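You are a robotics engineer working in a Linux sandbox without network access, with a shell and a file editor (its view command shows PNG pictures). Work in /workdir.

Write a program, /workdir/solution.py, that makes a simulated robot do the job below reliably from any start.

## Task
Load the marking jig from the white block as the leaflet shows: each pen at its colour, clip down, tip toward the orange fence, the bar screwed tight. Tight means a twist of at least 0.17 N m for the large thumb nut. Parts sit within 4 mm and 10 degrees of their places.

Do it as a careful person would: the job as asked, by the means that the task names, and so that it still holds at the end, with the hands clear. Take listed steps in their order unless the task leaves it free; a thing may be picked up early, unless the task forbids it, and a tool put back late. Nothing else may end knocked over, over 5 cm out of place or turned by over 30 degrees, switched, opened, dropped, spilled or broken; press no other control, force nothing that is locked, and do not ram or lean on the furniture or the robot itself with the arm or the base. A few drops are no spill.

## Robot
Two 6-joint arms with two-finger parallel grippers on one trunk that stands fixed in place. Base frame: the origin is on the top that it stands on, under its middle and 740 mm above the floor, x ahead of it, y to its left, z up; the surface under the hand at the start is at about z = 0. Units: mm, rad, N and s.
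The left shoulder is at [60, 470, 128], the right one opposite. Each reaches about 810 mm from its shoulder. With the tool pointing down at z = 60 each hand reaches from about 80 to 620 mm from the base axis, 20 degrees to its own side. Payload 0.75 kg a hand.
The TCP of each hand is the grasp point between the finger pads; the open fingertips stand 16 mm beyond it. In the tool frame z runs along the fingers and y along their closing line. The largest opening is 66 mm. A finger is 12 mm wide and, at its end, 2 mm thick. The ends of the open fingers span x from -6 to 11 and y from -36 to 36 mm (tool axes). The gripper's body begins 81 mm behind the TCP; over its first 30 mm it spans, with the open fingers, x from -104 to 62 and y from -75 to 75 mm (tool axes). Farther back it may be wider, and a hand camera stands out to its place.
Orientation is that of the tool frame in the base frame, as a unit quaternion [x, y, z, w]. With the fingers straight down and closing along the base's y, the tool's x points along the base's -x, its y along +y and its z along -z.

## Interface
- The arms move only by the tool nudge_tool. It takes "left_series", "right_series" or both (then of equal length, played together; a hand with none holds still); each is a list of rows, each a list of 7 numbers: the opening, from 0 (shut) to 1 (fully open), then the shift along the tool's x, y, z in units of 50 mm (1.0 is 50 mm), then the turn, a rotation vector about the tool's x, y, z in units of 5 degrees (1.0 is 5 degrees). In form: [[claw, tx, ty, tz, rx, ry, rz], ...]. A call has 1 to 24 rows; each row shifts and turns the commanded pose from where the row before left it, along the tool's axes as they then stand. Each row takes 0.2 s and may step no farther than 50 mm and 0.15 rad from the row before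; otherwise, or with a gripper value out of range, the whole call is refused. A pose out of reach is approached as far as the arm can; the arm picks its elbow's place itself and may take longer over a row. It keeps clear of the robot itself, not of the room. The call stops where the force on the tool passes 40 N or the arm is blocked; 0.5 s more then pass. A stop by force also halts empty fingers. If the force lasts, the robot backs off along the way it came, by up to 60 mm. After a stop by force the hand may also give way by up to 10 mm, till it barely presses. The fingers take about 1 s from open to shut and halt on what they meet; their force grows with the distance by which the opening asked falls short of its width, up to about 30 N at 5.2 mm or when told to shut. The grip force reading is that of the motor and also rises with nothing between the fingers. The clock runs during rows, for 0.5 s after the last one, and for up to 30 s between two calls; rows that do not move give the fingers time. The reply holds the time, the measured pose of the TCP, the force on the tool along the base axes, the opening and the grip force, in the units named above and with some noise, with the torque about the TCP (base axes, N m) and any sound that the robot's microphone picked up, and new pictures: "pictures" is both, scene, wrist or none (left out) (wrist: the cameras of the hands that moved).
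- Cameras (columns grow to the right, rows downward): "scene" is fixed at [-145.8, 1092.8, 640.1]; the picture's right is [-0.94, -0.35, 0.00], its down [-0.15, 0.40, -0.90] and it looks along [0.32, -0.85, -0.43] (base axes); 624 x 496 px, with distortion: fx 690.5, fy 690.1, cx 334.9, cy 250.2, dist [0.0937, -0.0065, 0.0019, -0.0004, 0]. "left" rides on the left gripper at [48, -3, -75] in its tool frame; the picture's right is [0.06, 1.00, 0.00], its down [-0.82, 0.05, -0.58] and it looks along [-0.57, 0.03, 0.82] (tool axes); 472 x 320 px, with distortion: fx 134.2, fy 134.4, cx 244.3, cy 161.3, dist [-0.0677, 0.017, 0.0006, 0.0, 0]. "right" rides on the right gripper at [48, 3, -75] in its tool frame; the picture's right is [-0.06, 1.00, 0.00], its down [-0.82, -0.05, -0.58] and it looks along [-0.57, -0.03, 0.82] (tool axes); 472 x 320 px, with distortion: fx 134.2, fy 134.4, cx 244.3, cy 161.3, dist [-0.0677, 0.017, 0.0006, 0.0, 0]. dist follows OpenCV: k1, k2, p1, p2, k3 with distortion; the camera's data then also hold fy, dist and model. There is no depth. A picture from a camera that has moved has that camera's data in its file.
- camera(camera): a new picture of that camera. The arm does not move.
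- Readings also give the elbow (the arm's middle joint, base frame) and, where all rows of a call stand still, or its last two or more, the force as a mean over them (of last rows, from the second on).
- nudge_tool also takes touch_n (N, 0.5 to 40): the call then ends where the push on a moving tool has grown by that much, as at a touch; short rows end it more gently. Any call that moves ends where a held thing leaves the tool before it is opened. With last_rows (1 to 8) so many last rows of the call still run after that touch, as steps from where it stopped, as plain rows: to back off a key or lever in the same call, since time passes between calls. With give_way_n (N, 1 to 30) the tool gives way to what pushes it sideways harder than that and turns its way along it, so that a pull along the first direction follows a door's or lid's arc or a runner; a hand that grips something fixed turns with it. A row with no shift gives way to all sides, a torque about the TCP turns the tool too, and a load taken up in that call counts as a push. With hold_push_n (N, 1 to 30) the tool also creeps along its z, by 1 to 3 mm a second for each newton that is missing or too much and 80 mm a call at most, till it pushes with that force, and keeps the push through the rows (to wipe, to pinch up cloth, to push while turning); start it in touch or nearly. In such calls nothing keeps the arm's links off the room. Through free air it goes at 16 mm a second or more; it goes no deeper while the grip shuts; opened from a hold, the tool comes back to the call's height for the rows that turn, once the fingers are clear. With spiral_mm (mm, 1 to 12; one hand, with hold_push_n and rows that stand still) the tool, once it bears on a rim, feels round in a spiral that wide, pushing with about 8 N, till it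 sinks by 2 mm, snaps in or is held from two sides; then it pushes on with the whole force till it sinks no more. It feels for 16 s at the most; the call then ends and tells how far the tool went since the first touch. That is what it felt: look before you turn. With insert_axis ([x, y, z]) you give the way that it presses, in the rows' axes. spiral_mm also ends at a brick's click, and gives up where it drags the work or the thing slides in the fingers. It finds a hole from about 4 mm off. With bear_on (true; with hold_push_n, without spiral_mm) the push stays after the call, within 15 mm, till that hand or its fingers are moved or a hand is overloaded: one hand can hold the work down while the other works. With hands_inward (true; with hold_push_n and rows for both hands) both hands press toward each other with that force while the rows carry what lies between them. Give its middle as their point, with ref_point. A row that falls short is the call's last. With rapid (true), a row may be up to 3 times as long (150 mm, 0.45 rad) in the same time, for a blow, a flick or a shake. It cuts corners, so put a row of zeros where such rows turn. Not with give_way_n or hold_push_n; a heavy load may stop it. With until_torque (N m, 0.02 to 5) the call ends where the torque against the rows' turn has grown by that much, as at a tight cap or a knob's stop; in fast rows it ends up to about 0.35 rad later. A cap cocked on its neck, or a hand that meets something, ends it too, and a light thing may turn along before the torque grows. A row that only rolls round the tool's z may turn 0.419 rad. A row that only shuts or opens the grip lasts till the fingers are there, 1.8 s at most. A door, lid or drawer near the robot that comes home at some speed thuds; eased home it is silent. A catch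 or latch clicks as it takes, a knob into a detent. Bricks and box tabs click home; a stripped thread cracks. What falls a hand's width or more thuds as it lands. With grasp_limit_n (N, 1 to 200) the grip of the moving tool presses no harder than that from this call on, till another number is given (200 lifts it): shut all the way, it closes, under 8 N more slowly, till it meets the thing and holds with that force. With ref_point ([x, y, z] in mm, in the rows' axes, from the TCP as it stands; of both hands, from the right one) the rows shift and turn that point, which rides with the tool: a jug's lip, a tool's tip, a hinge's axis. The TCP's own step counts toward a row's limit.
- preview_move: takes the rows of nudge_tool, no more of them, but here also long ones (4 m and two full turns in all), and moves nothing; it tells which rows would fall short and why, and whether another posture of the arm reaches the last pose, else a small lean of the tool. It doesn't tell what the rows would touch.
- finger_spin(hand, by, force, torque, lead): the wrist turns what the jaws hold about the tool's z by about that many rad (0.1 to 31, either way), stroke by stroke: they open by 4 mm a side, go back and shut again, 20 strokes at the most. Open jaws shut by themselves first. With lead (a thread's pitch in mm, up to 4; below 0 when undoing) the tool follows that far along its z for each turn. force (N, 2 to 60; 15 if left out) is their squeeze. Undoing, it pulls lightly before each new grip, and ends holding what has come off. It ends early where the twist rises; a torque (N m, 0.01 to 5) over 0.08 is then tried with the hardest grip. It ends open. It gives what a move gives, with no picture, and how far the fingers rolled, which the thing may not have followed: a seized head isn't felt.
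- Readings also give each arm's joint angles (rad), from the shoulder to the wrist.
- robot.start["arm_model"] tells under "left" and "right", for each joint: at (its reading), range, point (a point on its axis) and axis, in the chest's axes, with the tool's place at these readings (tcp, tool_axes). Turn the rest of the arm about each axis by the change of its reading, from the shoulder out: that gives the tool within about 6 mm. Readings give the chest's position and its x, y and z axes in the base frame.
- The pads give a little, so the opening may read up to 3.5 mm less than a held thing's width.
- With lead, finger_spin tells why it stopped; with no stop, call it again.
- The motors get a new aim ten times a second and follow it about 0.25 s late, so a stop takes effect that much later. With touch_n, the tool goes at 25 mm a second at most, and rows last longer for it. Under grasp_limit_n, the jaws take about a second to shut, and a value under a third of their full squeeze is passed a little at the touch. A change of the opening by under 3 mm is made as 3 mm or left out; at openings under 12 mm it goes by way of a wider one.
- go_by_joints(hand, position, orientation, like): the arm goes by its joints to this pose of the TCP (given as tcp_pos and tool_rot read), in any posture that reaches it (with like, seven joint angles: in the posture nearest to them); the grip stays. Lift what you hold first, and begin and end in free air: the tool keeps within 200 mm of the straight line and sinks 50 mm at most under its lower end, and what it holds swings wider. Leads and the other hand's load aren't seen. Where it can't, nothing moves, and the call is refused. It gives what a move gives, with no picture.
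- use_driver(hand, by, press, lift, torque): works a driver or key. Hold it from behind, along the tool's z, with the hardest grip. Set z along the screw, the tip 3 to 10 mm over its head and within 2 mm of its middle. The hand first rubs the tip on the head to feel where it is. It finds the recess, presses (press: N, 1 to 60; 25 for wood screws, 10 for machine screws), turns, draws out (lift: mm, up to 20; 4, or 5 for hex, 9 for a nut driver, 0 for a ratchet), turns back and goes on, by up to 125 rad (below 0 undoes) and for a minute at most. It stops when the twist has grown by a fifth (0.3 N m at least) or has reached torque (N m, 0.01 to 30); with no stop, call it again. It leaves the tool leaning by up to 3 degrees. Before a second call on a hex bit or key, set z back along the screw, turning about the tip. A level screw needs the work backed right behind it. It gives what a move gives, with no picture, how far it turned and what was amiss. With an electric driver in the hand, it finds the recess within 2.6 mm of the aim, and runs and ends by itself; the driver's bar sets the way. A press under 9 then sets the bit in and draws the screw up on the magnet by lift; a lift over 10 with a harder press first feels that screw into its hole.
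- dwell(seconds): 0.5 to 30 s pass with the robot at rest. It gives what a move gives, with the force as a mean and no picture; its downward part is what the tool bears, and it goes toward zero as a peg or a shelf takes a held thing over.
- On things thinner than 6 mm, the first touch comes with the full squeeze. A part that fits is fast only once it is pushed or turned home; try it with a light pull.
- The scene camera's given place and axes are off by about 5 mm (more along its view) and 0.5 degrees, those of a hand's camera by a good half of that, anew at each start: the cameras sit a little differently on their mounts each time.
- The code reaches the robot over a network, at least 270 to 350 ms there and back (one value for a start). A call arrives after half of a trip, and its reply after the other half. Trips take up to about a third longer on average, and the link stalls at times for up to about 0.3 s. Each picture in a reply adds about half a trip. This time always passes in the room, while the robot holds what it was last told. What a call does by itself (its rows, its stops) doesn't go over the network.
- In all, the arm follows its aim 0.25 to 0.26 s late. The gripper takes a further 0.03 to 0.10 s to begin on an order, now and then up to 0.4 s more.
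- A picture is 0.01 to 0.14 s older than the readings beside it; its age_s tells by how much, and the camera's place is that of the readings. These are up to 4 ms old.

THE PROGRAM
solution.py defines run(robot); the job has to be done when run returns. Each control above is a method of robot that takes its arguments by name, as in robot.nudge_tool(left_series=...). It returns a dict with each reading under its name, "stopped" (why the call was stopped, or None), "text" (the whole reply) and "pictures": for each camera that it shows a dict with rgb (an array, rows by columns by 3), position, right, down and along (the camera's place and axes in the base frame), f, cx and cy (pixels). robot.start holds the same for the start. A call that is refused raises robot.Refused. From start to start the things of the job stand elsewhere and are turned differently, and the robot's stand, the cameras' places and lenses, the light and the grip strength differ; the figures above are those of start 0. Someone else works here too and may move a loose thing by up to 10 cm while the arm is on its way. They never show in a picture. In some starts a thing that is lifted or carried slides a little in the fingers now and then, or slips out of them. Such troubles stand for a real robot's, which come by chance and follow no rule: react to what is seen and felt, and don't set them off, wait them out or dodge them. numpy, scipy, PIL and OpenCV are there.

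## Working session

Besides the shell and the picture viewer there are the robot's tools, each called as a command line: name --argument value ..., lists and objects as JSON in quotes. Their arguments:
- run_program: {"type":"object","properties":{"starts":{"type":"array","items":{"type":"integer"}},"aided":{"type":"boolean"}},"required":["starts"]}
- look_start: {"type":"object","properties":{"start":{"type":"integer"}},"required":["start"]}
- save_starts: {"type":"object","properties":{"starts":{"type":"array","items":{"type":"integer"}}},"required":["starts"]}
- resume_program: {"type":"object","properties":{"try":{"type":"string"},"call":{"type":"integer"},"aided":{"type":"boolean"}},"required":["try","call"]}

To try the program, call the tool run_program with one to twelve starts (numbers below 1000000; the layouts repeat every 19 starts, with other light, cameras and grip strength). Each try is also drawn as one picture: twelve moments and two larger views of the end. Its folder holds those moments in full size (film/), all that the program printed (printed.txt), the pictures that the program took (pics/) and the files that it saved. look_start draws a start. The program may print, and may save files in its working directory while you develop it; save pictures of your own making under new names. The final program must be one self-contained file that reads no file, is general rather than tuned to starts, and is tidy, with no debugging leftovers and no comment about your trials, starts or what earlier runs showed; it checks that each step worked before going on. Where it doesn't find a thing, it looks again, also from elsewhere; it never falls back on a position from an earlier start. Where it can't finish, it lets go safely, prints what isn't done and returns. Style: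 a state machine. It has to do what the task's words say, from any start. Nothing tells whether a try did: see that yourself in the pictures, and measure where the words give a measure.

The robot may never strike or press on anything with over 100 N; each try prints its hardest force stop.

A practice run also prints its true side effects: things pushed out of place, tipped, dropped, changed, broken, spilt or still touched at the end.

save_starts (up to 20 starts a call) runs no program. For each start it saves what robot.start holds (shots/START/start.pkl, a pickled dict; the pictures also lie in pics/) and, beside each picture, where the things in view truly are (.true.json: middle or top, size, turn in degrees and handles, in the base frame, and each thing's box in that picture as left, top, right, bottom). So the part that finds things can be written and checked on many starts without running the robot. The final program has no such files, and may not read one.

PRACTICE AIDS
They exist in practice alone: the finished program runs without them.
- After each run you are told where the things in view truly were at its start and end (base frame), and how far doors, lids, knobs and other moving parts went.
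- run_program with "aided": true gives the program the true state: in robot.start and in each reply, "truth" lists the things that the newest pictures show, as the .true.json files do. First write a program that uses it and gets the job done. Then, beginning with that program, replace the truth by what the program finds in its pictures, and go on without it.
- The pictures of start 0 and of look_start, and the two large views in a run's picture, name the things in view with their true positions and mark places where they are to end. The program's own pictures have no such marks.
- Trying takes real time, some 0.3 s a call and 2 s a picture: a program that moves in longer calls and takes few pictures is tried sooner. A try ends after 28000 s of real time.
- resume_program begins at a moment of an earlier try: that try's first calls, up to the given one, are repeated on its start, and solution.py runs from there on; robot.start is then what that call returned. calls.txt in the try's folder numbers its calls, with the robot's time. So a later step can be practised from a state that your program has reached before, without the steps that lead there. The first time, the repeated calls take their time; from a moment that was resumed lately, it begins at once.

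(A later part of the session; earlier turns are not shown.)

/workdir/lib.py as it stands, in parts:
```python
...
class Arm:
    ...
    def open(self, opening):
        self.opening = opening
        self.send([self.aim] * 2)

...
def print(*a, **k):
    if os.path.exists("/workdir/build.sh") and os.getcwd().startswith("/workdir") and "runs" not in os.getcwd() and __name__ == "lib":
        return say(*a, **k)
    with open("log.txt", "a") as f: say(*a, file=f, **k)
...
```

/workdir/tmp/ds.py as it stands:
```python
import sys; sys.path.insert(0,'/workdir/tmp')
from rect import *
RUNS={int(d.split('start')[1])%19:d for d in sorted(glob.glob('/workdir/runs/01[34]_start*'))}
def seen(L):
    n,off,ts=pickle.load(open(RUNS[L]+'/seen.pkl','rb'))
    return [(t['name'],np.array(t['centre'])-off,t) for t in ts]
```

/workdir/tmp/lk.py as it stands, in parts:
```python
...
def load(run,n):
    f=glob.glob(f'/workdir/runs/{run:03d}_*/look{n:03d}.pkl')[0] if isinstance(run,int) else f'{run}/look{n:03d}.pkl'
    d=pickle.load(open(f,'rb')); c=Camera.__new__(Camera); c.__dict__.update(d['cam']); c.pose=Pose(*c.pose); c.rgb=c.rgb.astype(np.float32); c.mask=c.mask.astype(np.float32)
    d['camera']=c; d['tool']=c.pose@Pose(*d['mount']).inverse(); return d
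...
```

```bash
cd /workdir && sed -n 1,350p src/f_job.py
```

```text
# ----------------------------------------------------------------------------- the job

FIRST_VIEWS = {"left": (340, 150, 310), "right": (330, -260, 300)}
PARKING = {"left": Pose((260, 330, 300), DOWN), "right": Pose((250, -350, 300), DOWN)}
TABLE_VIEWS = [("right", 400, -170), ("right", 130, -180), ("left", 130, 100), ("left", 400, 60)]
PEN_VIEWS = [("left", 300, 60), ("left", 300, 240), ("right", 300, -130)] + TABLE_VIEWS
PEN_WIDTH, BAR_WIDTH, NUT_WIDTH = 10.5, 19.5, 23.3      # as the opening reads in a full grip
TIGHT_TWIST = 0.27
PATIENCE = 10                                           # setbacks in a row before the job is given up


class Job:
    """The state machine: each state is a method that does one step and returns the next state."""

    def __init__(self, robot):
        self.robot, self.station = robot, Station()
        self.arms = {side: Arm(robot, side, self.station) for side in ("right", "left")}
        self.left = self.arms["left"]
        self.arm, self.thing = None, None       # who works on what
        self.plan = None                        # what the states of one step hand on to each other
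        self.pens_checked = False
        self.tight = set()
        self.setbacks, self.best = 0, 0

    def run(self):
        state = self.wake_up
        while state:
            trace_state(self, state)
            try:
                state = state()
            except Trouble as trouble:
                print(f"{state.__name__}: {trouble}")
                self.setbacks += 1
                state = self.recover if self.setbacks < PATIENCE else self.give_up

    # ---- helpers

    def other(self, arm):
        return self.arms["left" if arm.side == "right" else "right"]

    def park(self, arm):
        if np.linalg.norm(arm.pose().p - PARKING[arm.side].p) > 30:
            arm.swing(PARKING[arm.side])

    def use(self, arm):
        """Gives the station to this arm."""
        self.park(self.other(arm))
        self.arm = arm
        return arm

    def lose(self, thing, reason):
        self.station.things.remove(thing)
        raise Trouble(reason)

    def open_slots(self):
        slots = [slot for slot in range(len(SLOT_Y)) if not self.station.at("slot", slot)]
        return sorted(slots, key=lambda slot: (COLOURS.index(self.station.strip[slot]), -slot))

    def bar_in_the_way(self):
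        points = [bar.pose.outer(y * Y) for bar in self.station.all("bar") for y in range(-160, 161, 20)]
        return any(WALL_X < x < FENCE_X - 10 and abs(y) < 130 for x, y, _ in points)

    def close_look(self, place, distance):
        """A picture of this place from the nearer arm that can take it."""
        for side in ("left", "right") if place[1] > -20 else ("right", "left"):
            for further in (0, 40, 80):
                self.arms[side].opening = FULL_OPENING
                if camera := self.use(self.arms[side]).overlook(place, distance + further):
                    return camera
        raise Trouble(f"no view of {place.round()}")

    def nut_places(self, camera):
        """Where the picture shows nuts, apart from those on the studs."""
        camera = copy.copy(camera)
        for nut in self.station.all("nut"):
            for prism in nut.prisms() if nut.seat else []:
                camera.hide_prism(prism)
        return rough_nuts(camera)

    def read_clip(self, hole):
        """Middle of the top of the pen in this hole and the heading of its clip; None if there is no pen."""
        arm, dips = self.left, np.zeros(360)
        arm.opening = 24
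        views = [over(HOLES[hole], 171, front * DEG, arm.mount.p) for front in (180, 135, 225, 95)]
        for count, view in enumerate(view for view in views if arm.ease(view) > 0.02):
            arm.swing(view)
            camera = arm.look()
            if np.linalg.norm((camera.pose.p - HOLES[hole])[:2]) > 4:
                arm.slide(view)
                camera = arm.look()
            seen = pen_top(camera, hole)
            if seen is None and count == 0:
                return None
            if seen:
                middle, dips = seen[0], dips + seen[1]
            rival = np.roll(dips, 180 - dips.argmax())[np.abs(np.arange(360) - 180) > 35].max()
            print("   top", hole, dips.argmax(), dips.max().round(2), rival.round(2), middle - HOLES[hole])
            if dips.max() > max(0.12, 2 * rival):
                break
        return middle * (1, 1, 0), dips.argmax() * DEG

    # ---- states: what comes next

    def decide(self):
        station = self.station
        progress = len(self.tight) + sum(bool(thing.seat) and thing.seat[0] != "hole" for thing in station.things)
        if progress > self.best:
            self.setbacks, self.best = 0, progress
        if not all(arm.oriented for arm in self.arms.values()):
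            return self.find_station
        if not station.strip:
            return self.read_strip
        if any(pen.colour is None for pen in station.all("pen")):
            return self.read_block
        if not station.all("bar"):
            return self.survey
        if not station.at("studs", 0):
            if self.pens_checked or self.bar_in_the_way():
                return self.lift_bar
            return self.choose_pen if self.open_slots() else self.check_pens
        for side in self.arms:
            if side not in self.tight:
                self.plan = side
                return self.screw_nut if station.at("stud", side) else self.lift_nut
        return self.finish

    def recover(self):
        """Gets the hands free after a setback."""
        reply = self.left.call("dwell", seconds=1.5)
        for arm in self.arms.values():
            arm.note(reply)
            if arm.load and arm.width < 5:
                print(f"the {arm.load.kind} has slipped out of the {arm.side} hand")
                self.pens_checked = False
                if arm.load.kind == "nut" and np.linalg.norm((arm.pose().p - STUDS[arm.side])[:2]) < 10:
                    arm.leave(36, started_nut(arm.side), ("stud", arm.side))
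                arm.load = None
            if arm.load:
                self.arm, self.thing = arm, arm.load
                return dict(pen=self.return_pen, bar=self.put_bar_aside, nut=self.hand_nut_over)[arm.load.kind]
        for arm in sorted(self.arms.values(), key=lambda arm: arm.pose().p[2]):
            if arm.oriented:
                arm.open(min(arm.width + 12, FULL_OPENING) if arm.opening == 0 else arm.opening)
                self.park(arm)
        return self.decide

    def finish(self):
        for arm in self.arms.values():
            self.park(arm)
        print("The jig is loaded.")

    def give_up(self):
        """Lets go where things stay put, clears the hands and tells what is left."""
        for arm in self.arms.values():
            with contextlib.suppress(Trouble):
                if arm.load:
                    self.set_down(arm)
            with contextlib.suppress(Trouble):
                arm.open(min(arm.width + 12, FULL_OPENING))
                self.park(arm)
        left = [f"slot {slot + 1}" for slot in range(len(SLOT_Y)) if not self.station.at("slot", slot)]
        left += [] if self.station.at("studs", 0) else ["the bar"]
        left += [f"the {side} nut" for side in self.arms if side not in self.tight]
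        print("Not done:", ", ".join(left) or "clearing the hands")

    def set_down(self, arm):
        """Lowers the load, as it is held, onto whatever lies below it."""
        corners = arm.pose().outer(np.vstack([lattice(prism.corners, 8) for prism in arm.carried()]))
        drop = (corners[:, 2] - Solids(self.station.prisms()).heights(corners)).min()
        arm.slide(arm.pose().moved(-Z * drop), pace=6)
        arm.leave(arm.width + 10, arm.pose() @ arm.held)
        arm.slide(arm.pose().moved(Z * 40))

    # ---- states: getting to know the station

    def wake_up(self):
        for arm in self.arms.values():
            arm.fit_mount(Camera(self.robot.start["pictures"][arm.side]))
            arm.wake()
        self.station.things = [Thing("pen", standing(hole, 0), seat=("hole", hole)) for hole in range(len(HOLES))]
        return self.decide

    def find_station(self):
        shift = 20 * self.setbacks * heading(2.4 * self.setbacks)
        lost = [arm for arm in self.arms.values() if not arm.oriented]
        for arm in lost:
            arm.travel([arm.reach(Pose(FIRST_VIEWS[arm.side] + shift, DOWN))])
        for arm in lost:
            arm.look()
        if not all(arm.oriented for arm in lost):
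            raise Trouble("the jig is not in view")
        return self.decide

    def read_strip(self):
        """Reads the strip's colours until two views agree."""
        arm, readings = self.use(self.left), []
        for place in ((270, 40, 200), (280, 10, 210), (260, 60, 220), (290, 30, 240)):
            arm.swing(Pose(place, DOWN))
            camera, solids = arm.look(), Solids(self.station.prisms())
            colours = [strip_colour(camera, solids, slot) for slot in range(len(SLOT_Y))]
            if arm.located and None not in colours and colours in readings:
                self.station.strip = colours
                return self.decide
            readings.append(colours)
        raise Trouble("the colour strip is not clear")

    def read_block(self):
        """Reads the pens' colours from the side, from further places until they match the strip."""
        arm, pens = self.use(self.left), [pen for pen in self.station.all("pen") if pen.colour is None]
        votes = {pen: [] for pen in pens}
        for x in (345, 324, 366, 303):
            arm.swing(Pose.from_axes((x, 255, 95), Z, (0, -1, -0.9)) @ Pose(-arm.mount.p - 160 * Z))
            camera, solids = arm.look(), Solids(self.station.prisms())
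            for pen in pens:
                votes[pen] += filter(None, [barrel_colour(camera, solids, pen.seat[1])])
            colours = {pen: Counter(seen).most_common(1)[0][0] for pen, seen in votes.items() if seen}
            if Counter(colours.get(pen, pen.colour) for pen in self.station.all("pen")) == Counter(self.station.strip):
                break
        for pen in pens:
            pen.colour = colours.get(pen, "grey")
        print("   colours", self.station.strip, votes.values())
        return self.decide

    def survey(self):
        """Looks over the table for the easel and for all things whose place is not known."""
        station, easels, known = self.station, [], len(self.station.things)
        shift = 40 * min(self.setbacks, 1) * heading(2.4 * self.setbacks)
        for side, x, y in TABLE_VIEWS:
            self.arms[side].opening = FULL_OPENING
            camera = self.use(self.arms[side]).overlook(shift + (x, y, 0), 340)
            if camera is None:
                continue
            if not station.all("bar") and (bar := rough_bar(camera, 20)):
                station.things.append(Thing("bar", locate_bar(camera, bar, station.prisms()) or bar))
            for place in self.nut_places(camera):
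                if all(np.linalg.norm((nut.pose.p - place)[:2]) > 28 for nut in station.all("nut")):
                    station.things.append(Thing("nut", upright(place * (1, 1, 0))))
            if x > 300 and station.all("bar"):
                easels += filter(None, [locate_easel(camera, station.all("bar")[0].prisms()[:1])])
        if easels:
            station.easel = min(easels, key=lambda pose: pose.p[0]).moved(-8 * X)
        print("   survey", [(t.kind, t.pose.p.round()) for t in station.things if not t.seat], station.easel.p)
        if len(station.things) == known:
            raise Trouble("nothing new was found on the table")
        return self.decide

    # ---- states: the pens

    def choose_pen(self):
        slot, pens = self.open_slots()[0], self.station.all("pen")
        strays = [pen for pen in pens if not pen.seat]
        stock = [pen for pen in pens if pen.seat and pen.seat[0] == "hole" and pen.colour == self.station.strip[slot]]
        if strays:
            self.thing = strays[0]
            return self.lift_stray
        if len(pens) < len(SLOT_Y) or not stock:
            return self.search_pens
        self.thing = max(stock, key=lambda pen: pen.seat[1])
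        self.plan = (slot, *plan_pen(self.use(self.left), self.thing, slot))
        return self.turn_pen

    def turn_pen(self):
        """Turns the pen in its hole until its clip points away from where the hand will come from."""
        arm, pen, (_, _, goal) = self.left, self.thing, self.plan
        axis = HOLES[pen.seat[1]]
        for _ in range(5):
            seen = self.read_clip(pen.seat[1])
            if seen is None:
                self.lose(pen, f"there is no pen in hole {pen.seat[1]}")
            top, clip = seen
            if abs(wrap(goal - clip)) < 7 * DEG:
                return self.lift_pen
            step = np.clip(wrap(goal - clip), -125 * DEG, 125 * DEG)
            front = max((clip, clip + np.pi), key=lambda angle: min(0.3, arm.ease(
                *[over(axis, 137, angle + share * step) for share in np.linspace(0, 1, 12)])) - 0.01 * np.cos(angle))
            arm.swing(over(top, 171, front))
            arm.slide(over(top, 137, front), pace=8)
            arm.settle(over(top, 137, front), (2, 2, 3), (3, 3, 3))
            arm.shut(PEN_WIDTH, force=12)
            arm.slide(over(axis, 137, front + step))
            arm.open(24)
            arm.slide(over(axis, 171, front + step))
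        raise Trouble("the pen's clip does not come round")

    def lift_pen(self):
        arm, pen, (_, grip, clip) = self.left, self.thing, self.plan
        stand = standing(pen.seat[1], clip)
        grasp = stand @ grip.inverse()
        arm.opening = PEN_OPENING
        arm.swing(grasp @ Pose(-35 * Z))
        colour = barrel_colour(arm.look(), Solids(self.station.prisms()), pen.seat[1])
        if colour not in (None, pen.colour):
            pen.colour = colour
            raise Trouble(f"the pen in hole {pen.seat[1]} is {colour}")
        arm.slide(grasp, pace=8)
        arm.settle(grasp, (1.2, 1.2, 2))
        arm.shut(PEN_WIDTH)
        arm.look()
        arm.take(pen, grip.moved((arm.pose().inner(stand.p) - grip.p) * (1, 0, 1)))
        arm.slide(arm.pose().moved(Z * 55), pace=10)
        return self.lay_pen

    def check_hold(self, arm):
        """Looks at the held pen; tells whether it has slid, and then takes note of how it lies."""
        camera, pose = arm.look(), arm.pose() @ arm.held
        pose, match = locate_pen(camera, pose, arm.load.colour, 0.4, 3, 1.2)
        if match.good < 0.68:
            wide = locate_pen(camera, arm.pose() @ arm.held, arm.load.colour, 0.8, 10, 8)
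            pose, match = max(wide, (pose, match), key=lambda fit: fit[1].good)
        step = (arm.pose().inverse() @ pose).minus(arm.held) * (1, 0, 1, 0, 1, 0)
        print("   hold", step[:3], round(step[4] / DEG, 1), round(match.good, 2))
        if match.good < 0.45:
            raise Trouble("the pen does not lie in the fingers as it should")
        slid = np.linalg.norm(step[:3]) > 1.5 or abs(step[4]) > 3 * DEG
        if slid:
            arm.held = arm.held.nudged(step)
        return slid

    def lay_pen(self):
        arm, slot = self.left, self.plan[0]

        def place(rise):
            return lying(slot).moved(Z * rise) @ arm.held.inverse()

        arm.swing(place(32))
        self.check_hold(arm)
        for _ in range(3):
            arm.slide(place(14), pace=5)
            arm.settle(place(14), (0.8, 1.3, 3))
            if not self.check_hold(arm):
                break
        if not roomy(arm.obstacles(), 18, place(0), -2.5):
            raise Trouble("the pen has slid too far to be laid down")
        arm.settle(place(14), (0.9, 1.5, 3))
        arm.slide(place(0), pace=4)
        arm.leave(18, lying(slot), ("slot", slot))
        arm.slide(place(40))
        self.check_seat(self.thing)
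        return self.decide

    def check_seat(self, pen):
        """Makes sure from right above that the pen lies deep in its slot."""
        arm, slot = self.left, pen.seat[1]
        for rise in (15, -8, 0):
            pose, seated = pen_in_slot(arm.look(), slot, pen.colour)
            if seated:
                return
            arm.slide(arm.pose().moved(Z * rise))
```

```bash
cd /workdir && sed -n 351,700p src/f_job.py; cat src/dev.py; cat src/x9.py
```

```text
        if pose is None:
            self.lose(pen, f"the pen is not in slot {slot + 1}")
        pen.pose, pen.seat = pose, None
        raise Trouble(f"the pen does not lie right in slot {slot + 1}")

    def check_pens(self):
        """Looks over the row once more, before the bar covers it."""
        arm, doubted = self.use(self.left), self.station.all("pen")
        arm.opening = 18
        for middle in (2, 7):
            arm.swing(slot_view(arm, middle))
            camera = arm.look()
            doubted = [pen for pen in doubted
                       if abs(pen.seat[1] - middle) > 2 or not pen_in_slot(camera, pen.seat[1], pen.colour)[1]]
        for pen in doubted:
            arm.swing(slot_view(arm, pen.seat[1]))
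            self.check_seat(pen)
        self.pens_checked = True
        return self.decide

    def search_pens(self):
        """Looks for a missing pen: in the free holes, then wherever it may lie."""
        station, pens = self.station, self.station.all("pen")
        if len(pens) == len(SLOT_Y):
            for pen in pens:
                pen.colour = None if pen.seat[0] == "hole" else pen.colour
            raise Trouble("the pens' colours do not match the strip")
        missing = list(Counter(station.strip) - Counter(pen.colour for pen in pens))
        self.use(self.left)
        for hole in station.free_holes():
            if self.read_clip(hole):
                station.things.append(Thing("pen", standing(hole, 0), missing[0], ("hole", hole)))
                return self.decide
        shift, tried = 30 * (self.setbacks > 1) * heading(2.4 * self.setbacks), []
        for side, x, y in PEN_VIEWS:
            self.arms[side].opening = FULL_OPENING
            camera = self.use(self.arms[side]).overlook(shift + (x, y, 0), 290)
            for stripe in rough_pens(camera, station.prisms(), camera.pose.p, 220) if camera else []:
                if all(np.linalg.norm(stripe.p - place) > 20 for place in tried):
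                    tried.append(stripe.p)
                    if pen := self.inspect(stripe.p, missing):
                        station.things.append(pen)
                        return self.decide
        raise Trouble("a pen is missing")

    def inspect(self, place, colours):
        """A pen of one of these colours that a close look shows about this place, if there is one."""
        with contextlib.suppress(Trouble):
            camera, prisms = self.close_look(place, 180), self.station.prisms()
            for stripe, colour in itertools.product(rough_pens(camera, prisms, place, 100), colours):
                pose = find_pen(camera, stripe, colour, Solids(prisms))
                known = pose and any(np.linalg.norm((pen.pose.p - pose.p)[:2]) < 6 and pen.pose.p[2] > pose.p[2] - 6
                                     for pen in self.station.all("pen"))
                if pose and not known and lying_colour(camera, pose) == colour:
                    return Thing("pen", pose, colour)

    def lift_stray(self):
        arm, pen = self.use(self.left), self.thing
        grasp, grip, arm.opening = plan_stray(arm, pen)
        arm.swing(grasp.moved(Z * 40))
        stripe = Pose.from_axes(pen.pose.p, np.cross(pen.pose.R[:, 2], Z), Z)
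        pose = find_pen(arm.look(), stripe, pen.colour, Solids(self.station.prisms(but=pen)))
        if pose is None:
            self.lose(pen, f"the {pen.colour} pen is not where it was seen")
        pen.pose = pose
        grasp, grip, arm.opening = plan_stray(arm, pen)
        arm.slide(grasp.moved(Z * 20), pace=8)
        arm.settle(grasp.moved(Z * 20), (1.5, 1.5, 3))
        arm.slide(grasp, pace=5)
        arm.shut(PEN_WIDTH)
        arm.take(pen, grip)
        arm.slide(grasp.moved(Z * 40), pace=8)
        return self.return_pen

    def return_pen(self):
        """Stands the held pen in a free hole, where its clip can be seen and turned."""
        arm = self.left
        self.check_hold(arm)
        hole, way = plan_return(arm)

        def place(rise):
            return standing(hole, way).moved(Z * rise) @ arm.held.inverse()

        arm.swing(place(52))
        self.check_hold(arm)
        arm.slide(place(47), pace=4)
        arm.settle(place(47), (1.2, 1.2, 3))
        arm.slide(place(3), pace=6)
        arm.leave(PEN_OPENING, standing(hole, way), ("hole", hole))
        arm.slide(arm.pose() @ Pose(-35 * Z))
        return self.decide

    # ---- states: the bar

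    def lift_bar(self):
        station, bar = self.station, self.station.all("bar")[0]
        camera = self.close_look(bar.pose.p, 240)
        pose = locate_bar(camera, rough_bar(camera, bar.pose.p[2]) or bar.pose, station.prisms(but=bar))
        for _ in range(3):
            if pose is None:
                self.lose(bar, "the bar is not where it was seen")
            bar.pose = pose
            arm, style, opening, seat = plan_bar(self.arms.values(), bar)
            print("   bar plan", arm.side, style, opening)
            self.use(arm).opening = opening
            arm.swing((bar.pose @ bar_grip(*style)).moved(Z * 35))
            pose = locate_bar(arm.look(), bar.pose, station.prisms(but=bar), 0.5)
            if pose and np.linalg.norm(pose.minus(bar.pose) * (1, 1, 1, 50, 50, 50)) < 2.5:
                break
        else:
            raise Trouble("the bar's place is not clear")
        grasp = pose @ bar_grip(*style)
        arm.slide(grasp, pace=6)
        arm.settle(grasp)
        arm.shut(BAR_WIDTH)
        self.thing, self.plan = bar, seat
        arm.take(bar, bar_grip(*style[:3], 0).inverse())
        arm.slide(arm.pose().moved(Z * 70), pace=8)
        return self.lay_bar if self.pens_checked else self.put_bar_aside

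    def watch_bar(self, holder, watcher):
        """Finds how the bar lies in the fingers: the holding hand sees its middle, the other hand one end."""
        pose, cov, others = None, None, self.station.prisms()
        for arm in (holder, watcher):
            camera = arm.look()
            pose = pose or holder.pose() @ holder.held
            prior = own_spread(pose, (0.6, 0.3, 0.5), (0.7, 0.5, 0.5)) if cov is None else 4 * cov + own_spread(pose, (0.1, 4, 0.2), (0.2, 0.1, 0.02))
            before = pose
            pose, match = locate_thing(camera, BAR, pose, others, prior, 12)
            print("   watch", arm.side, pose.minus(before) / [1, 1, 1, DEG, DEG, DEG], match.count, round(match.good, 2), "at", pose.p)
            if match.good < 0.33:
                raise Trouble("the bar does not lie in the fingers as it should")
            cov = match.cov
        holder.held = holder.pose().inverse() @ pose
        return pose

    def lay_bar(self):
        arm, seat = self.arm, self.plan
        watcher = self.other(arm)

        def place(rise):
            return seat.moved(Z * rise) @ arm.held.inverse()

        arm.swing(place(45))
        arm.look()
        arm.slide(place(32), pace=4)
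        watcher.opening = FULL_OPENING
        watcher.swing(Pose(STUDS[watcher.side] + (45, 0, 135), DOWN))
        for attempt in range(8):
            self.watch_bar(arm, watcher)
            aside = 0.9 * min(attempt // 2, 1) * heading(2.4 * attempt)
            arm.slide(place(28).moved(aside), pace=3)
            arm.settle(place(28).moved(aside), (0.6, 0.6, 1.5), (0.6, 1.2, 0.2))
            arm.slide(place(1).moved(aside), pace=3)
            height = arm.pose().outer(arm.held.p)[2] - seat.p[2]
            print("   bar height", height.round(1), arm.reply[arm.side + "_ft_force"])
            if height < 6:
                break
            arm.slide(place(32), pace=5)
        else:
            raise Trouble("the bar does not go onto the studs")
        arm.leave(30, seat, ("studs", 0))
        arm.slide(arm.pose().moved(Z * 50))
        for looker in (arm, watcher):
            pose, match = locate_thing(looker.look(), BAR, seat, self.station.prisms(but=self.thing), spread((1, 1, 3), (1, 1, 0.5)), 10)
            print("   bar seat", pose.minus(seat) / [1, 1, 1, DEG, DEG, DEG], match.count, round(match.good, 2))
            if match.good > 0.35 and (np.abs(pose.minus(seat)) < (2, 2.5, 5.5, 2 * DEG, 1, DEG)).all():
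                return self.decide
        self.thing.seat = None
        raise Trouble("the bar does not lie on the studs")

    def put_bar_aside(self):
        """Lays the held bar on its rest, to take it anew."""
        arm = self.use(self.arm)
        rest = Pose((460, 0, 22.5)) @ rotation(Z, 0 if (arm.pose() @ arm.held).R[1, 1] > 0 else np.pi)
        arm.slide(arm.pose().moved(Z * 25), pace=6)
        arm.swing((rest @ arm.held.inverse()).moved(Z * 30))
        arm.slide(rest @ arm.held.inverse(), pace=5)
        arm.leave(32, rest)
        arm.slide(arm.pose().moved(Z * 40))
        return self.decide

    # ---- states: the nuts

    def lift_nut(self):
        """Takes a nut: straight, by the stud's own arm, if it can; else in any way, to hand it over."""
        station, own = self.station, self.arms[self.plan]
        nuts = [nut for nut in station.all("nut") if not nut.seat]
        if not nuts:
            return self.survey
        nut = min(nuts, key=lambda nut: own.chain.sign * nut.pose.p[1])
        for _ in range(3):
            camera = self.close_look(nut.pose.p, 170)
            places = [place for place in self.nut_places(camera) if np.linalg.norm((place - nut.pose.p)[:2]) < 30]
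            place = min(places, key=lambda place: np.linalg.norm(place - nut.pose.p), default=nut.pose.p)
            if np.linalg.norm((place - nut.pose.p)[:2]) < 12:
                break
            nut.pose = Pose(place, nut.pose.R)
        pose = nut_from_above(camera, place, Solids(station.prisms(but=nut)))
        if pose is None:
            self.lose(nut, "the nut is not where it was seen")
        if nut.pose.R[2, 2] < -0.9 and pose.R[2, 2] > 0.9:
            pose = Pose(pose.p, nut.pose.R)
        nut.pose = pose
        arm, grasp, opening, straight = plan_nut(own, self.other(own), nut)
        self.use(arm).opening = opening
        print("   nut plan", pose.p, pose.R[:, 2], arm.side, straight, grasp.R[:, 2], grasp.R[:, 0], arm.opening)
        arm.swing(grasp @ Pose(-40 * Z))
        grasp = grasp.moved(self.follow_nut(arm.look(), nut))
        arm.slide(grasp, pace=6)
        arm.settle(grasp)
        arm.shut(NUT_WIDTH)
        camera, held = arm.look(), grasp.inverse() @ nut.pose
        if straight:
            self.follow_nut(camera, nut)
            if nut_is_flipped(camera, nut.pose.p + NUT_HALF * Z):
                nut.pose = nut.pose @ rotation(X, np.pi)
                raise Trouble("the nut stands on its head")
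        self.thing = nut
        arm.take(nut, Pose(arm.pose().inner(nut.pose.p) * (1, straight, 1), held.R))
        arm.slide(arm.pose().moved(Z * 45), pace=10)
        return self.set_nut if straight else self.hand_nut_over

    def follow_nut(self, camera, nut):
        """Corrects the place of a nut by its hole, if that faces up; returns the correction."""
        if abs(nut.pose.R[2, 2]) < 0.9:
            return np.zeros(3)
        hole = nut_hole(camera, nut.pose.p + NUT_HALF * Z)
        if hole is None:
            self.lose(nut, "the nut is no longer there")
        shift = hole - NUT_HALF * Z - nut.pose.p
        print("   nut shift", shift)
        nut.pose = nut.pose.moved(shift)
        return shift

    def hand_nut_over(self):
        """Sets the held nut down on the table, as upright as it can, where the stud's own arm can take it."""
        arm = self.use(self.arm)
        arm.slide(arm.pose().moved(Z * 12), pace=6)
        pose, after = plan_handover(arm, self.arms[self.plan])
        print("   handover", after.p, after.R[:, 2], pose.R[:, 2])
        arm.swing(pose.moved(Z * 30))
        arm.look()
        arm.slide(pose, pace=5)
        arm.leave(38, after)
        arm.slide(pose.moved(Z * 45))
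        return self.decide

    def watch_nut(self, arm):
        """Makes sure that the nut has not slid in the fingers."""
        camera = arm.look()
        top = arm.pose().outer(arm.held.p - NUT_HALF * Z)
        hole = nut_hole(camera, top)
        print("   hole in hand", None if hole is None else hole - top)
        if hole is None or np.linalg.norm(hole - top) > 1.2:
            raise Trouble("the nut has slid in the fingers")

    def set_nut(self):
        """Sets the nut on its stud, where it sinks by the length of the thread's lead-in."""
        arm = self.arm
        seat = started_nut(arm.side).p

        def place(rise):
            return Pose(seat + Z * rise - DOWN @ arm.held.p, DOWN)

        arm.swing(place(30))
        self.watch_nut(arm)
        for attempt in range(6):
            aside = 0.8 * min(attempt // 2, 1) * heading(2.4 * attempt)
            arm.slide(place(11).moved(aside), pace=4)
            self.watch_nut(arm)
            arm.settle(place(9).moved(aside), (0.5, 0.5, 1.5), tries=8)
            arm.slide(place(0).moved(aside), pace=3)
            miss = arm.pose().outer(arm.held.p) - seat
            print("   nut on", miss)
            if miss[2] < 2.5:
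                self.watch_nut(arm)
                arm.roll(arm.chain.sign * (2.7 * arm.chain.sign - arm.q[5]), 0.3)
                arm.leave(36, started_nut(arm.side), ("stud", arm.side))
                return self.screw_nut
        raise Trouble("the nut does not go onto the stud")

    def gauge_nut(self, arm, nut):
        """Measures how high the nut stands on its stud."""
        for _ in range(3):
            height = nut_on_stud(arm.look(), STUDS[arm.side])
            print("   height", height, nut.pose.p[2])
            if height and height < NUT_STARTED_Z + 3:
                nut.pose = Pose(STUDS[arm.side] + Z * max(height, NUT_HOME_Z))
                return
            arm.roll(-0.8 * np.sign(arm.q[5]) * arm.chain.sign, 0.4)
        self.lose(nut, f"the nut is not on the {arm.side} stud")

    def screw_nut(self):
        """Runs the nut down stroke by stroke, slowly near the end, and tightens it."""
        arm = self.use(self.arms[self.plan])
        nut, sign = self.station.at("stud", arm.side), arm.chain.sign
        arm.opening = 36
        if np.linalg.norm(arm.pose().p - nut.pose.p) > 20:
            arm.swing(Pose(nut.pose.p + 40 * Z, DOWN))
            self.gauge_nut(arm, nut)
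            arm.slide(Pose(nut.pose.p + NUT_DEPTH * Z, DOWN), pace=6)
        snug = False
        for stroke in range(16):
            arm.roll((-1.0 if snug else -2.8) - sign * arm.q[5], 0.4)
            if stroke % 4 == 0 or snug:
                self.gauge_nut(arm, nut)
            arm.settle(Pose.from_axes(nut.pose.p + NUT_DEPTH * Z, arm.pose().R[:, 0], -Z), (1, 1, 1.2))
            arm.shut(NUT_WIDTH)
            start = arm.q[5]
            if snug:
                free = arm.roll(1.2, 0.04, until_torque=TIGHT_TWIST)
            else:
                free = arm.roll(2.8 - sign * start, 0.4 if nut.pose.p[2] > NUT_HOME_Z + 1.2 else 0.12, until_torque=0.12)
            turns = sign * (arm.q[5] - start) / (2 * np.pi)
            nut.pose = Pose(nut.pose.p - Z * min(turns, nut.pose.p[2] - NUT_HOME_Z))
            print("   stroke", stroke, snug, free, round(turns, 3), nut.pose.p[2].round(2), arm.pose().p - STUDS[arm.side], arm.width, arm.reply[arm.side + "_torque"])
            arm.open(36)
            if snug and not free:
                break
            snug = not free
        else:
            raise Trouble("the nut does not get tight")
        if nut.pose.p[2] > NUT_HOME_Z + 2:
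            raise Trouble("the nut jams above the bar")
        self.tight.add(arm.side)
        arm.slide(arm.pose().moved(Z * 50))
        return self.decide


def run(robot):
    Job(robot).run()


import pickle, time
np.set_printoptions(precision=2, suppress=True, linewidth=200)
import builtins, os
say = builtins.print
def print(*a, **k):
    if os.path.exists("/workdir/build.sh") and os.getcwd().startswith("/workdir") and "runs" not in os.getcwd() and __name__ == "lib":
        return say(*a, **k)
    with open("log.txt", "a") as f: say(*a, file=f, **k)
COUNT = [0]
def overlay(camera, match=None, k=3):
    im = np.clip(camera.rgb * (0.75 + 0.25 * camera.mask[..., None]), 0, 255).astype(np.uint8)
    im = cv2.resize(im, None, fx=k, fy=k, interpolation=cv2.INTER_CUBIC)
    if match is not None and hasattr(match, "edges"):
        for p, ok in zip(match.edges.pixels, match.fits):
            cv2.circle(im, tuple((((p + .5) * k - .5) * 16).round().astype(int)), 16, (0, 255, 0) if ok else (255, 0, 255), -1, cv2.LINE_AA, 4)
    return im[..., ::-1]
def slim(camera):
    c = copy.copy(camera); c.rgb = camera.rgb.astype(np.uint8); c.mask = camera.mask.astype(np.uint8)
    d = dict(c.__dict__); d["pose"] = (c.pose.p, c.pose.R); return d
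OFFSET = np.zeros(3)
def truths(arm):
    return [dict(t, centre=np.array(t["centre"]) - OFFSET) for t in getattr(arm, "last_truth", None) or []]
def trace(arm, camera, located, match):
    COUNT[0] += 1
    tool = (located.pose @ arm.mount.inverse()).minus(camera.pose @ arm.mount.inverse())
    note = ""
    if arm.load and truths(arm):
        c = arm.pose().outer(arm.held.p)
        t = min(truths(arm), key=lambda t: np.linalg.norm(t["centre"] - c))
        note = f"HELD {t['name'][-3:]} {arm.pose().R.T @ (t['centre'] - c)} tilt {t['tilt']} yaw {t['yaw']}"
    print(f"look {COUNT[0]} {arm.side} t={arm.reply['t']:.0f} n={match.count} good={match.good:.2f} tool {tool[:3].round(1)} {(tool[3:]/DEG).round(1)}", note)
    c = copy.copy(located); c.mask = arm.last_mask
    pickle.dump(dict(cam=slim(c), side=arm.side, q=arm.q, width=arm.width, mount=(arm.mount.p, arm.mount.R), truth=truths(arm), error=arm.error, tool_before=(arm.pose().p, arm.pose().R),
                     strip=arm.station.strip, things=[(t.kind, t.pose.p, t.pose.R, t.colour, t.seat) for t in arm.station.things if t.pose],
                     held=arm.load and (arm.load.kind, arm.held.p, arm.held.R, arm.load.colour)), open(f"look{COUNT[0]:03d}.pkl", "wb"))
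def trace_settle(arm, pose, miss):
    m = pose.minus(arm.pose())
    print("      settle", miss[:3].round(1), "->", m[:3].round(1), (m[3:] / DEG).round(1))
def trace_move(arm, aim):
    r = arm.reply
    with open("moves.pkl", "ab") as f: pickle.dump(dict(side=arm.side, aim=aim, q=arm.q.copy(), dir=arm.direction.copy(), t=r["t"], F=r[arm.side + "_ft_force"], T=r[arm.side + "_torque"], stopped=r["stopped"], load=bool(arm.load), w=arm.width, text=r["text"][-200:]), f)
    if r["stopped"]: print("      STOP", r["t"], r["stopped"])
    if "heard" in r["text"] or "sound" in r["text"]: print("      SOUND", r["t"], r["text"][-160:])
def trace_state(job, state):
    if all(a.oriented for a in job.arms.values()) and not job.station.strip:
        OFFSET[:2] = (-sum(a.error[:2] for a in job.arms.values()) / 100).round() * 50
    if state.__name__ not in ("decide", "choose_pen"):
        print("==", state.__name__, "t", max(a.reply["t"] for a in job.arms.values()), "calls", CALLS[0], "cpu", round(time.process_time()), job.plan[0] if isinstance(job.plan, tuple) else "")
CALLS = [0]
_call, _picture = Arm.call, Arm.picture
def call(self, control, **k):
    CALLS[0] += 1
    r = _call(self, control, **k)
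    if control == "camera": self.last_truth = r.get("truth")
    return r
def picture(self):
    c = _picture(self); self.last_mask = c.mask; return c
Arm.call, Arm.picture = call, picture
_run = run
def run(robot):
    import traceback
    try: _run(robot)
    except Exception: print(traceback.format_exc()); say(traceback.format_exc()[-600:])
    lines = [l for l in open("log.txt") if not l.startswith((" ", "look", "=="))]
    say("".join(l[:150].rstrip() + "\n" for l in lines[:6] + lines[6:][-2:]))

import random
CHANCE = dict(pen=0.6, bar=0.0, nut=0.0)
SPAN = dict(pen=(3, 40), bar=(4, 36), nut=(3, 30))
STOP_AT = "lift_bar"
_take, _nudge = Arm.take, Arm.nudge
DICE = random.Random(0)
LAST = [False]
def take(self, thing, held):
    stray = thing.kind == "pen" and not thing.seat
    _take(self, thing, held)
    self.drop_in = None
    if not stray and not LAST[0] and DICE.random() < CHANCE[thing.kind]:
        self.drop_in = DICE.randint(*SPAN[thing.kind])
    if not stray: LAST[0] = False
def nudge(self, rows, aim, **options):
    if self.load and getattr(self, "drop_in", None) is not None:
        if len(rows) > self.drop_in:
            k, self.drop_in = self.drop_in, None
            LAST[0] = True
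            rows = rows[:k] + [[0.1 + self.width / 66, 0, 0, 0, 0, 0, 0]] * 2 + [[0.0] * 7] * 2
            self.note(self.call("nudge_tool", **{self.side + "_series": rows}))
            where = self.pose() @ self.held
            self.wake()
            raise Trouble(f"TEST DROP {self.load.colour or self.load.kind} row {k} at {where.p.round()} {where.R[:, 2]} w {self.width}")
        self.drop_in -= len(rows)
    return _nudge(self, rows, aim, **options)
Arm.take, Arm.nudge = take, nudge
_wake_up = Job.wake_up
def wake_up(self):
    DICE.seed(int(np.asarray(self.robot.start["pictures"]["left"]["rgb"]).sum()))
    return _wake_up(self)
Job.wake_up = wake_up
if STOP_AT:
    def finish_early(self): print("early finish")
    setattr(Job, STOP_AT, finish_early)
```

```bash
cd /workdir && ls runs | tail -30; cat tmp/sh.sh tmp/mv.py tmp/lk.py tmp/ed.py; cat tmp/g7.py
```

```text
014_start36
014_start37
015_start40
015_start41
016_start42
016_start43
016_start44
016_start45
016_start46
016_start47
017_start47
018_start36
018_start41
018_start47
019_start48
019_start49
019_start50
019_start51
020_start57
020_start58
020_start59
020_start61
020_start62
020_start63
020_start65
020_start67
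020_start69
020_start71
020_start72
020_start73
#!/bin/bash
# compact log: run dir, start pattern, max lines
grep -v "settle\|stroke" $1/log.txt | sed -n "/$2/,\$p" | sed -e 's/^look \([0-9]*\) \(.\)[a-z]* t=\([0-9]*\) n=[0-9]* good=\([0-9.]*\) tool .*\(HELD.*\)/L\1\2 \4 \5/' -e 's/^look \([0-9]*\) \(.\)[a-z]* t=\([0-9]*\) n=[0-9]* good=\([0-9.]*\) tool.*/L\1\2 \4/' -e 's/ calls [0-9]* cpu [0-9]*//' -e 's/  */ /g' | cut -c1-150 | head -${3:-80} | tr '\n' '|' | sed 's/|==/\n==/g'; echo
from lk import *
def moves(run):
    f=open(run+'/moves.pkl','rb'); ms=[]
    while True:
        try: ms.append(pickle.load(f))
        except EOFError: return ms
if __name__=='__main__':
    run='/workdir/runs/'+sys.argv[1]; d=load(run,int(sys.argv[2])); e=d['error']; ch=Chain(d['side'])
    for m in moves(run):
        if float(sys.argv[3])<=m['t']<=float(sys.argv[4]) and m['side']==d['side']:
            pose=ch.tool(m['q']+e[3:9]).moved(e[:3]).nudged(e[9:]); aim=ch.tool(m['aim']+e[3:9]).moved(e[:3]).nudged(e[9:])
            print(m['t'],pose.p,'aim',aim.p,'z',pose.R[:,2],m['w'],m['F'],m['stopped'] or '')
import sys; sys.path.insert(0,'/workdir')
from lib import *
import glob
def load(run,n):
    f=glob.glob(f'/workdir/runs/{run:03d}_*/look{n:03d}.pkl')[0] if isinstance(run,int) else f'{run}/look{n:03d}.pkl'
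    d=pickle.load(open(f,'rb')); c=Camera.__new__(Camera); c.__dict__.update(d['cam']); c.pose=Pose(*c.pose); c.rgb=c.rgb.astype(np.float32); c.mask=c.mask.astype(np.float32)
    d['camera']=c; d['tool']=c.pose@Pose(*d['mount']).inverse(); return d
def sheet(ims,cols,out='/workdir/tmp/a.png'):
    H=max(i.shape[0] for i in ims);W=max(i.shape[1] for i in ims)
    ims=[np.pad(i,((0,H-i.shape[0]),(0,W-i.shape[1]),(0,0))) for i in ims]
    while len(ims)%cols: ims.append(ims[0]*0)
    cv2.imwrite(out,np.vstack([np.hstack(ims[i:i+cols]) for i in range(0,len(ims),cols)]))
def crop(c,x0,y0,x1,y1,k,label=''):
    im=cv2.resize(c.rgb[y0:y1,x0:x1].astype(np.uint8),None,fx=k,fy=k,interpolation=cv2.INTER_CUBIC)[...,::-1].copy()
    cv2.putText(im,str(label),(4,14),0,0.5,(0,200,255),1); return im
if __name__=='__main__':
    run=int(sys.argv[1]); x0,y0,x1,y1=map(int,sys.argv[2].split(',')); k=float(sys.argv[3]); cols=int(sys.argv[4])
    sheet([crop(load(run,int(n))['camera'],x0,y0,x1,y1,k,n) for n in sys.argv[5:]],cols)
def edit(p,*pairs):
    s=open(p).read()
    for a,b in pairs:
        if isinstance(a,tuple):
            i=s.index(a[0]); j=s.index(a[1],i) if a[1] else len(s); s=s[:i]+b+s[j:]
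        else:
            assert s.count(a)==1,(p,a,s.count(a)); s=s.replace(a,b)
    open(p,'w').write(s)
from lk import *
import os
from multiprocessing import Pool
def fit(camera,start,colour,prior,reach):
    def view(step,_): return pen_edges(camera,start.nudged(step),colour), start.nudged(step).p
    m=Match(view,prior,reach); return start.nudged(m.step),m
def one(r):
    d=load(r[0],r[1]); c=d['camera']; tool=d['tool']; k,p,R,colour=d['held']; pose=tool@Pose(p,R)
    t=min(d['truth'],key=lambda t:np.linalg.norm(t['centre']-pose.p)); out={}
    def rec(name,po,good): out[name]=np.r_[po.p-t['centre'],np.degrees(np.arcsin(po.R[2,2]))+0*t['tilt'],good]
    rec('none',pose,0)
    a,m=locate_pen(c,pose,colour,0.4,3,1.2); rec('old',a,m.good)
    for name,(depth,along,pitch) in dict(A=(2,2,1),B=(2,2,0.3),C=(1.2,1.5,0.5)).items():
        best=None
        for s in (0,3.5):
            start=pose.moved(tool.R[:,2]*s)
            pr=own_spread(facing(c,start),(depth,0.4,along),(0.4,pitch,0.01))
            for reach in (0,12):
                a,m=fit(c,start,colour,pr,reach); sc=m.good-0.008*np.linalg.norm(a.p-pose.p)
                if best is None or sc>best[0]: best=sc,a,m
        rec(name,best[1],best[2].good)
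    return colour,r[2],out,r[0][14:],r[1]
rows=[r for r in pickle.load(open('g6.pkl','rb')) if not (('63' in r[0] and r[1]==66) or ('58' in r[0] and r[1]==70))]
rows=[r for i,r in enumerate(rows) if i%3==0 or r[1]>60]
with Pool(2) as p: R=p.map(one,rows,10)
pickle.dump(R,open('g7.pkl','wb'))
for name in R[0][2]:
    for grp in (('blue','red','green'),('grey',),('black',)):
        A=np.array([r[2][name] for r in R if r[0] in grp]); print(name,grp[0],len(A),'mean',A.mean(0),'sd',A.std(0),'max x,z',np.abs(A-A.mean(0)).max(0)[[0,2]],'ming',A[:,4].min().round(2))
```

```bash
cd /workdir && tmp/sh.sh runs/020_start67 "lift_bar" 40; ls runs/020_start67 | head -20; ls runs/020_start67/film; grep -n "survey" runs/020_start67/log.txt; cat tmp/q1.py
```

```text
== lift_bar t 741.4 7|L85r 0.79| bar [ 494.57 -113.73 5.88] 124 0.81|lift_bar: no grip for the bar
== recover t 755.0 7
== lift_bar t 767.9 7|L86r 0.79| bar [ 494.56 -113.51 5.91] 123 0.84|lift_bar: no grip for the bar
== recover t 772.0 7
== lift_bar t 784.7 7|L87r 0.80| bar [ 494.56 -113.55 5.9 ] 125 0.84|lift_bar: no grip for the bar
== recover t 788.8 7
== lift_bar t 800.2 7|L88r 0.79| bar [ 494.35 -113.4 5.9 ] 125 0.85|lift_bar: no grip for the bar
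== recover t 804.4 7
== lift_bar t 815.8 7|L89r 0.77| bar [ 494.61 -113.76 5.92] 125 0.83|lift_bar: no grip for the bar
== recover t 819.9 7
== lift_bar t 833.8 7|L90r 0.80| bar [ 494.41 -113.46 5.91] 125 0.85|lift_bar: no grip for the bar
== recover t 837.9 7
== lift_bar t 849.2 7|L91r 0.77| bar [ 494.49 -113.76 5.92] 125 0.82|lift_bar: no grip for the bar
== recover t 853.3 7
== lift_bar t 866.5 7|L92r 0.76| bar [ 494.48 -113.4 5.91] 123 0.85|lift_bar: no grip for the bar
== recover t 870.6 7|
calls.txt
film
film.png
log.txt
look001.pkl
look002.pkl
look003.pkl
look004.pkl
look005.pkl
look006.pkl
look007.pkl
look008.pkl
look009.pkl
look010.pkl
look011.pkl
look012.pkl
look013.pkl
look014.pkl
look015.pkl
look016.pkl
00_0s.png
01_30s.png
02_72s.png
03_99s.png
04_152s.png
05_203s.png
06_283s.png
07_360s.png
08_516s.png
09_642s.png
10_838s.png
11_914s.png
12:== survey t 38.9 calls 15 cpu 17 
18:   survey [('bar', array([ 495., -114.,    6.])), ('nut', array([109.,  42.,   8.])), ('nut', array([422.,  49.,   8.]))] [466.   0.   0.]
import sys; sys.path.insert(0,'/workdir/tmp')
from ds import *
class Fake: pass
OFF={0:(-50,50,0),5:(-50,50,0),2:(0,100,0),4:(0,100,0),8:(-50,0,0),12:(-50,0,0),10:(0,50,0)}
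T={0:(609,25,5),1:(586,13,-1),2:(613,58,4),3:(596,66,-3),4:(598,132,-1),5:(587,-2,2),6:(609,71,5),7:(598,55,-2),8:(600,23,2),9:(588,-17,-1),10:(619,30,0),11:(615,104,-1),12:(619,30,0),13:(606,-22,2),14:(609,6,4),15:(618,22,-2),16:(611,35,-1),17:(605,75,-5),18:(588,26,0)}
for L in map(int,sys.argv[1:]):
    r=Fake(); r.start=pickle.load(open(f'/workdir/shots/{L}/start.pkl','rb'))
    J=Job(r); S=J.station; S.strip=['blue']*3+['red']*2+['green']*2+['black','grey','grey']
    for a in J.arms.values(): a.error[:3]=-np.array(OFF.get(L,(0,0,0)))
    S.easel=Pose((T[L][0],T[L][1],0),turn(Z*T[L][2]*DEG))@Pose((-101,0,0))
    for n,c,t in seen(L):
        if n=='clamp bar': S.things.append(Thing('bar',rest_bar(Pose(c,turn(Z*(t['yaw']+90)*DEG)),Solids(S.fixed()))))
        else: S.things.append(Thing('nut',Pose(c-Z*.5) if t['tilt']<20 else Pose.from_axes(c-Z*.5,Z,Y)))
    S.things+=[Thing('pen',standing(h,0),c,('hole',h)) for h,c in enumerate(['red','blue','black','blue','green','blue','green','grey','red','grey'])]
    out=[]; t0=time.time()
    while J.open_slots():
        slot=J.open_slots()[0]; pen=max([p for p in S.all('pen') if p.seat[0]=='hole' and p.colour==S.strip[slot]],key=lambda p:p.seat[1])
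        try: g,clip=plan_pen(J.left,pen,slot); out.append((slot,pen.seat[1],round(clip/DEG)))
        except Trouble as e: out.append(str(e))
        pen.pose,pen.seat=lying(slot),('slot',slot)
    bar=S.all('bar')[0]
    try: arm,style,op,seat=plan_bar(J.arms.values(),bar); b=(arm.side,style[1],round(style[2]/DEG),round(style[3]/DEG),op)
    except Trouble as e: b=e
    bar.pose=Pose(BAR_SEAT); ns=[]
    for side in ('right','left'):
        own=J.arms[side]; nut=min([n for n in S.all('nut') if not n.seat],key=lambda n:own.chain.sign*n.pose.p[1])
        for k in range(4):
            arm,*p,straight=plan_nut(own,J.other(own),nut)
            if not p: ns.append('NONE'); break
            ns.append(f'{side[0]}:{arm.side[0]}{nut.pose.p.round()[:2]} {"S" if straight else round(np.arccos(-p[0].R[2,2])/DEG)} o{p[1]}')
            if straight: break
            arm.take(nut,p[0].inverse()@nut.pose)
            try: pose,after=plan_handover(arm,own)
            except Trouble as e: ns.append(str(e)); S.things.append(nut); break
            arm.load=None; nut.pose=after; S.things.append(nut); ns.append(f'put{round(np.arccos(min(1,-pose.R[2,2]))/DEG)}')
        nut.seat=1; nut.pose=Pose(STUDS[side]+55*Z)
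    print(L,out if L in(0,2,8,1,10) else '',b,*ns,round(time.time()-t0,1))
```

```bash
cd /workdir && python3 - <<'E'
import json,glob
for s in range(19):
    f=f'shots/{s}/pics'
    fs=sorted(glob.glob(f'shots/{s}/**/*scene*.true.json',recursive=True))
    if not fs: print(s,'none'); continue
    d=json.load(open(fs[0]))
    things=d if isinstance(d,list) else d.get('things',d)
    out=[]
    for t in things:
        n=t['name']
        if 'pen' in n: continue
        out.append((n[:18],[round(v) for v in t.get('centre',t.get('middle',[0,0,0]))],t.get('yaw'),t.get('tilt')))
    print(s,[o for o in out if 'bar' in o[0] or 'nut' in o[0] or 'leaf' in o[0]])
E
```

```text
0 [('clamp bar', [403, 45, 22], -90.0, 0), ('large thumb nut', [395, -204, 8], 79.0, 0), ('large thumb nut', [155, -211, 8], 26.0, 0)]
1 [('clamp bar', [460, 0, 22], -90.0, 0), ('large thumb nut', [417, -150, 8], -86.0, 0), ('large thumb nut', [230, -281, 8], 86.0, 0), ('leaflet', [586, 13, 133], -91.0, 0)]
2 [('clamp bar', [460, 100, 22], -90.0, 0), ('large thumb nut', [94, -58, 8], -146.0, 0), ('large thumb nut', [194, 86, 8], -110.0, 0)]
3 [('clamp bar', [460, 0, 22], -90.0, 0), ('large thumb nut', [310, -217, 16], -152.0, 0), ('large thumb nut', [111, -116, 8], 168.0, 0)]
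4 [('clamp bar', [453, -39, 20], -89.0, 5), ('large thumb nut', [208, -156, 8], 30.0, 0), ('large thumb nut', [239, -207, 8], 109.0, 0)]
5 [('clamp bar', [375, 67, 20], -81.0, 1), ('large thumb nut', [402, -142, 8], -86.0, 0), ('large thumb nut', [107, 81, 8], -75.0, 0)]
6 [('clamp bar', [467, -4, 22], -89.0, 0), ('large thumb nut', [152, -278, 8], 91.0, 0), ('large thumb nut', [241, -184, 8], -145.0, 0), ('leaflet', [609, 71, 133], -85.0, 0)]
7 [('clamp bar', [448, -37, 22], -84.0, 0), ('large thumb nut', [167, -69, 8], -143.0, 0), ('large thumb nut', [201, -178, 8], -126.0, 0)]
8 [('clamp bar', [378, 17, 15], 95.0, 3), ('large thumb nut', [355, -283, 8], -174.0, 0), ('large thumb nut', [184, -273, 8], -99.0, 0), ('leaflet', [550, 23, 133], -88.0, 0)]
9 [('clamp bar', [460, 0, 22], -90.0, 0), ('large thumb nut', [120, -136, 8], 171.0, 0), ('large thumb nut', [135, -292, 8], -152.0, 0), ('leaflet', [588, -17, 133], -91.0, 0)]
10 [('clamp bar', [495, -64, 6], 90.0, 0), ('large thumb nut', [107, 93, 8], -113.0, 0), ('large thumb nut', [420, 100, 8], -38.0, 0)]
11 [('clamp bar', [460, 0, 22], -90.0, 0), ('large thumb nut', [166, 106, 8], 107.0, 0), ('large thumb nut', [411, -169, 8], -38.0, 0)]
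12 [('clamp bar', [429, -112, 22], -91.0, 0), ('large thumb nut', [15, -86, 8], -17.0, 0), ('large thumb nut', [104, 39, 8], -96.0, 0)]
13 [('clamp bar', [460, 0, 22], -90.0, 0), ('large thumb nut', [449, -262, 8], 58.0, 0), ('large thumb nut', [91, -237, 8], 84.0, 0), ('leaflet', [606, -22, 133], -88.0, 0)]
14 [('clamp bar', [460, 0, 22], -90.0, 0), ('large thumb nut', [178, -192, 8], -41.0, 0), ('large thumb nut', [247, -297, 8], -171.0, 0), ('leaflet', [609, 6, 133], -86.0, 0)]
15 [('clamp bar', [448, 48, 22], -96.0, 0), ('large thumb nut', [191, -94, 8], 44.0, 0), ('large thumb nut', [116, -291, 8], -1.0, 0)]
16 [('clamp bar', [441, -26, 15], -104.0, 3), ('large thumb nut', [308, -294, 8], 17.0, 0), ('large thumb nut', [136, -274, 8], -45.0, 0), ('leaflet', [611, 35, 133], -91.0, 0)]
17 [('clamp bar', [460, 0, 22], -90.0, 0), ('large thumb nut', [421, -193, 8], 173.0, 0), ('large thumb nut', [335, -181, 13], 165.0, 90)]
18 [('clamp bar', [460, 0, 22], -90.0, 0), ('large thumb nut', [157, -77, 8], -111.0, 0), ('large thumb nut', [191, -202, 8], 109.0, 0)]
```

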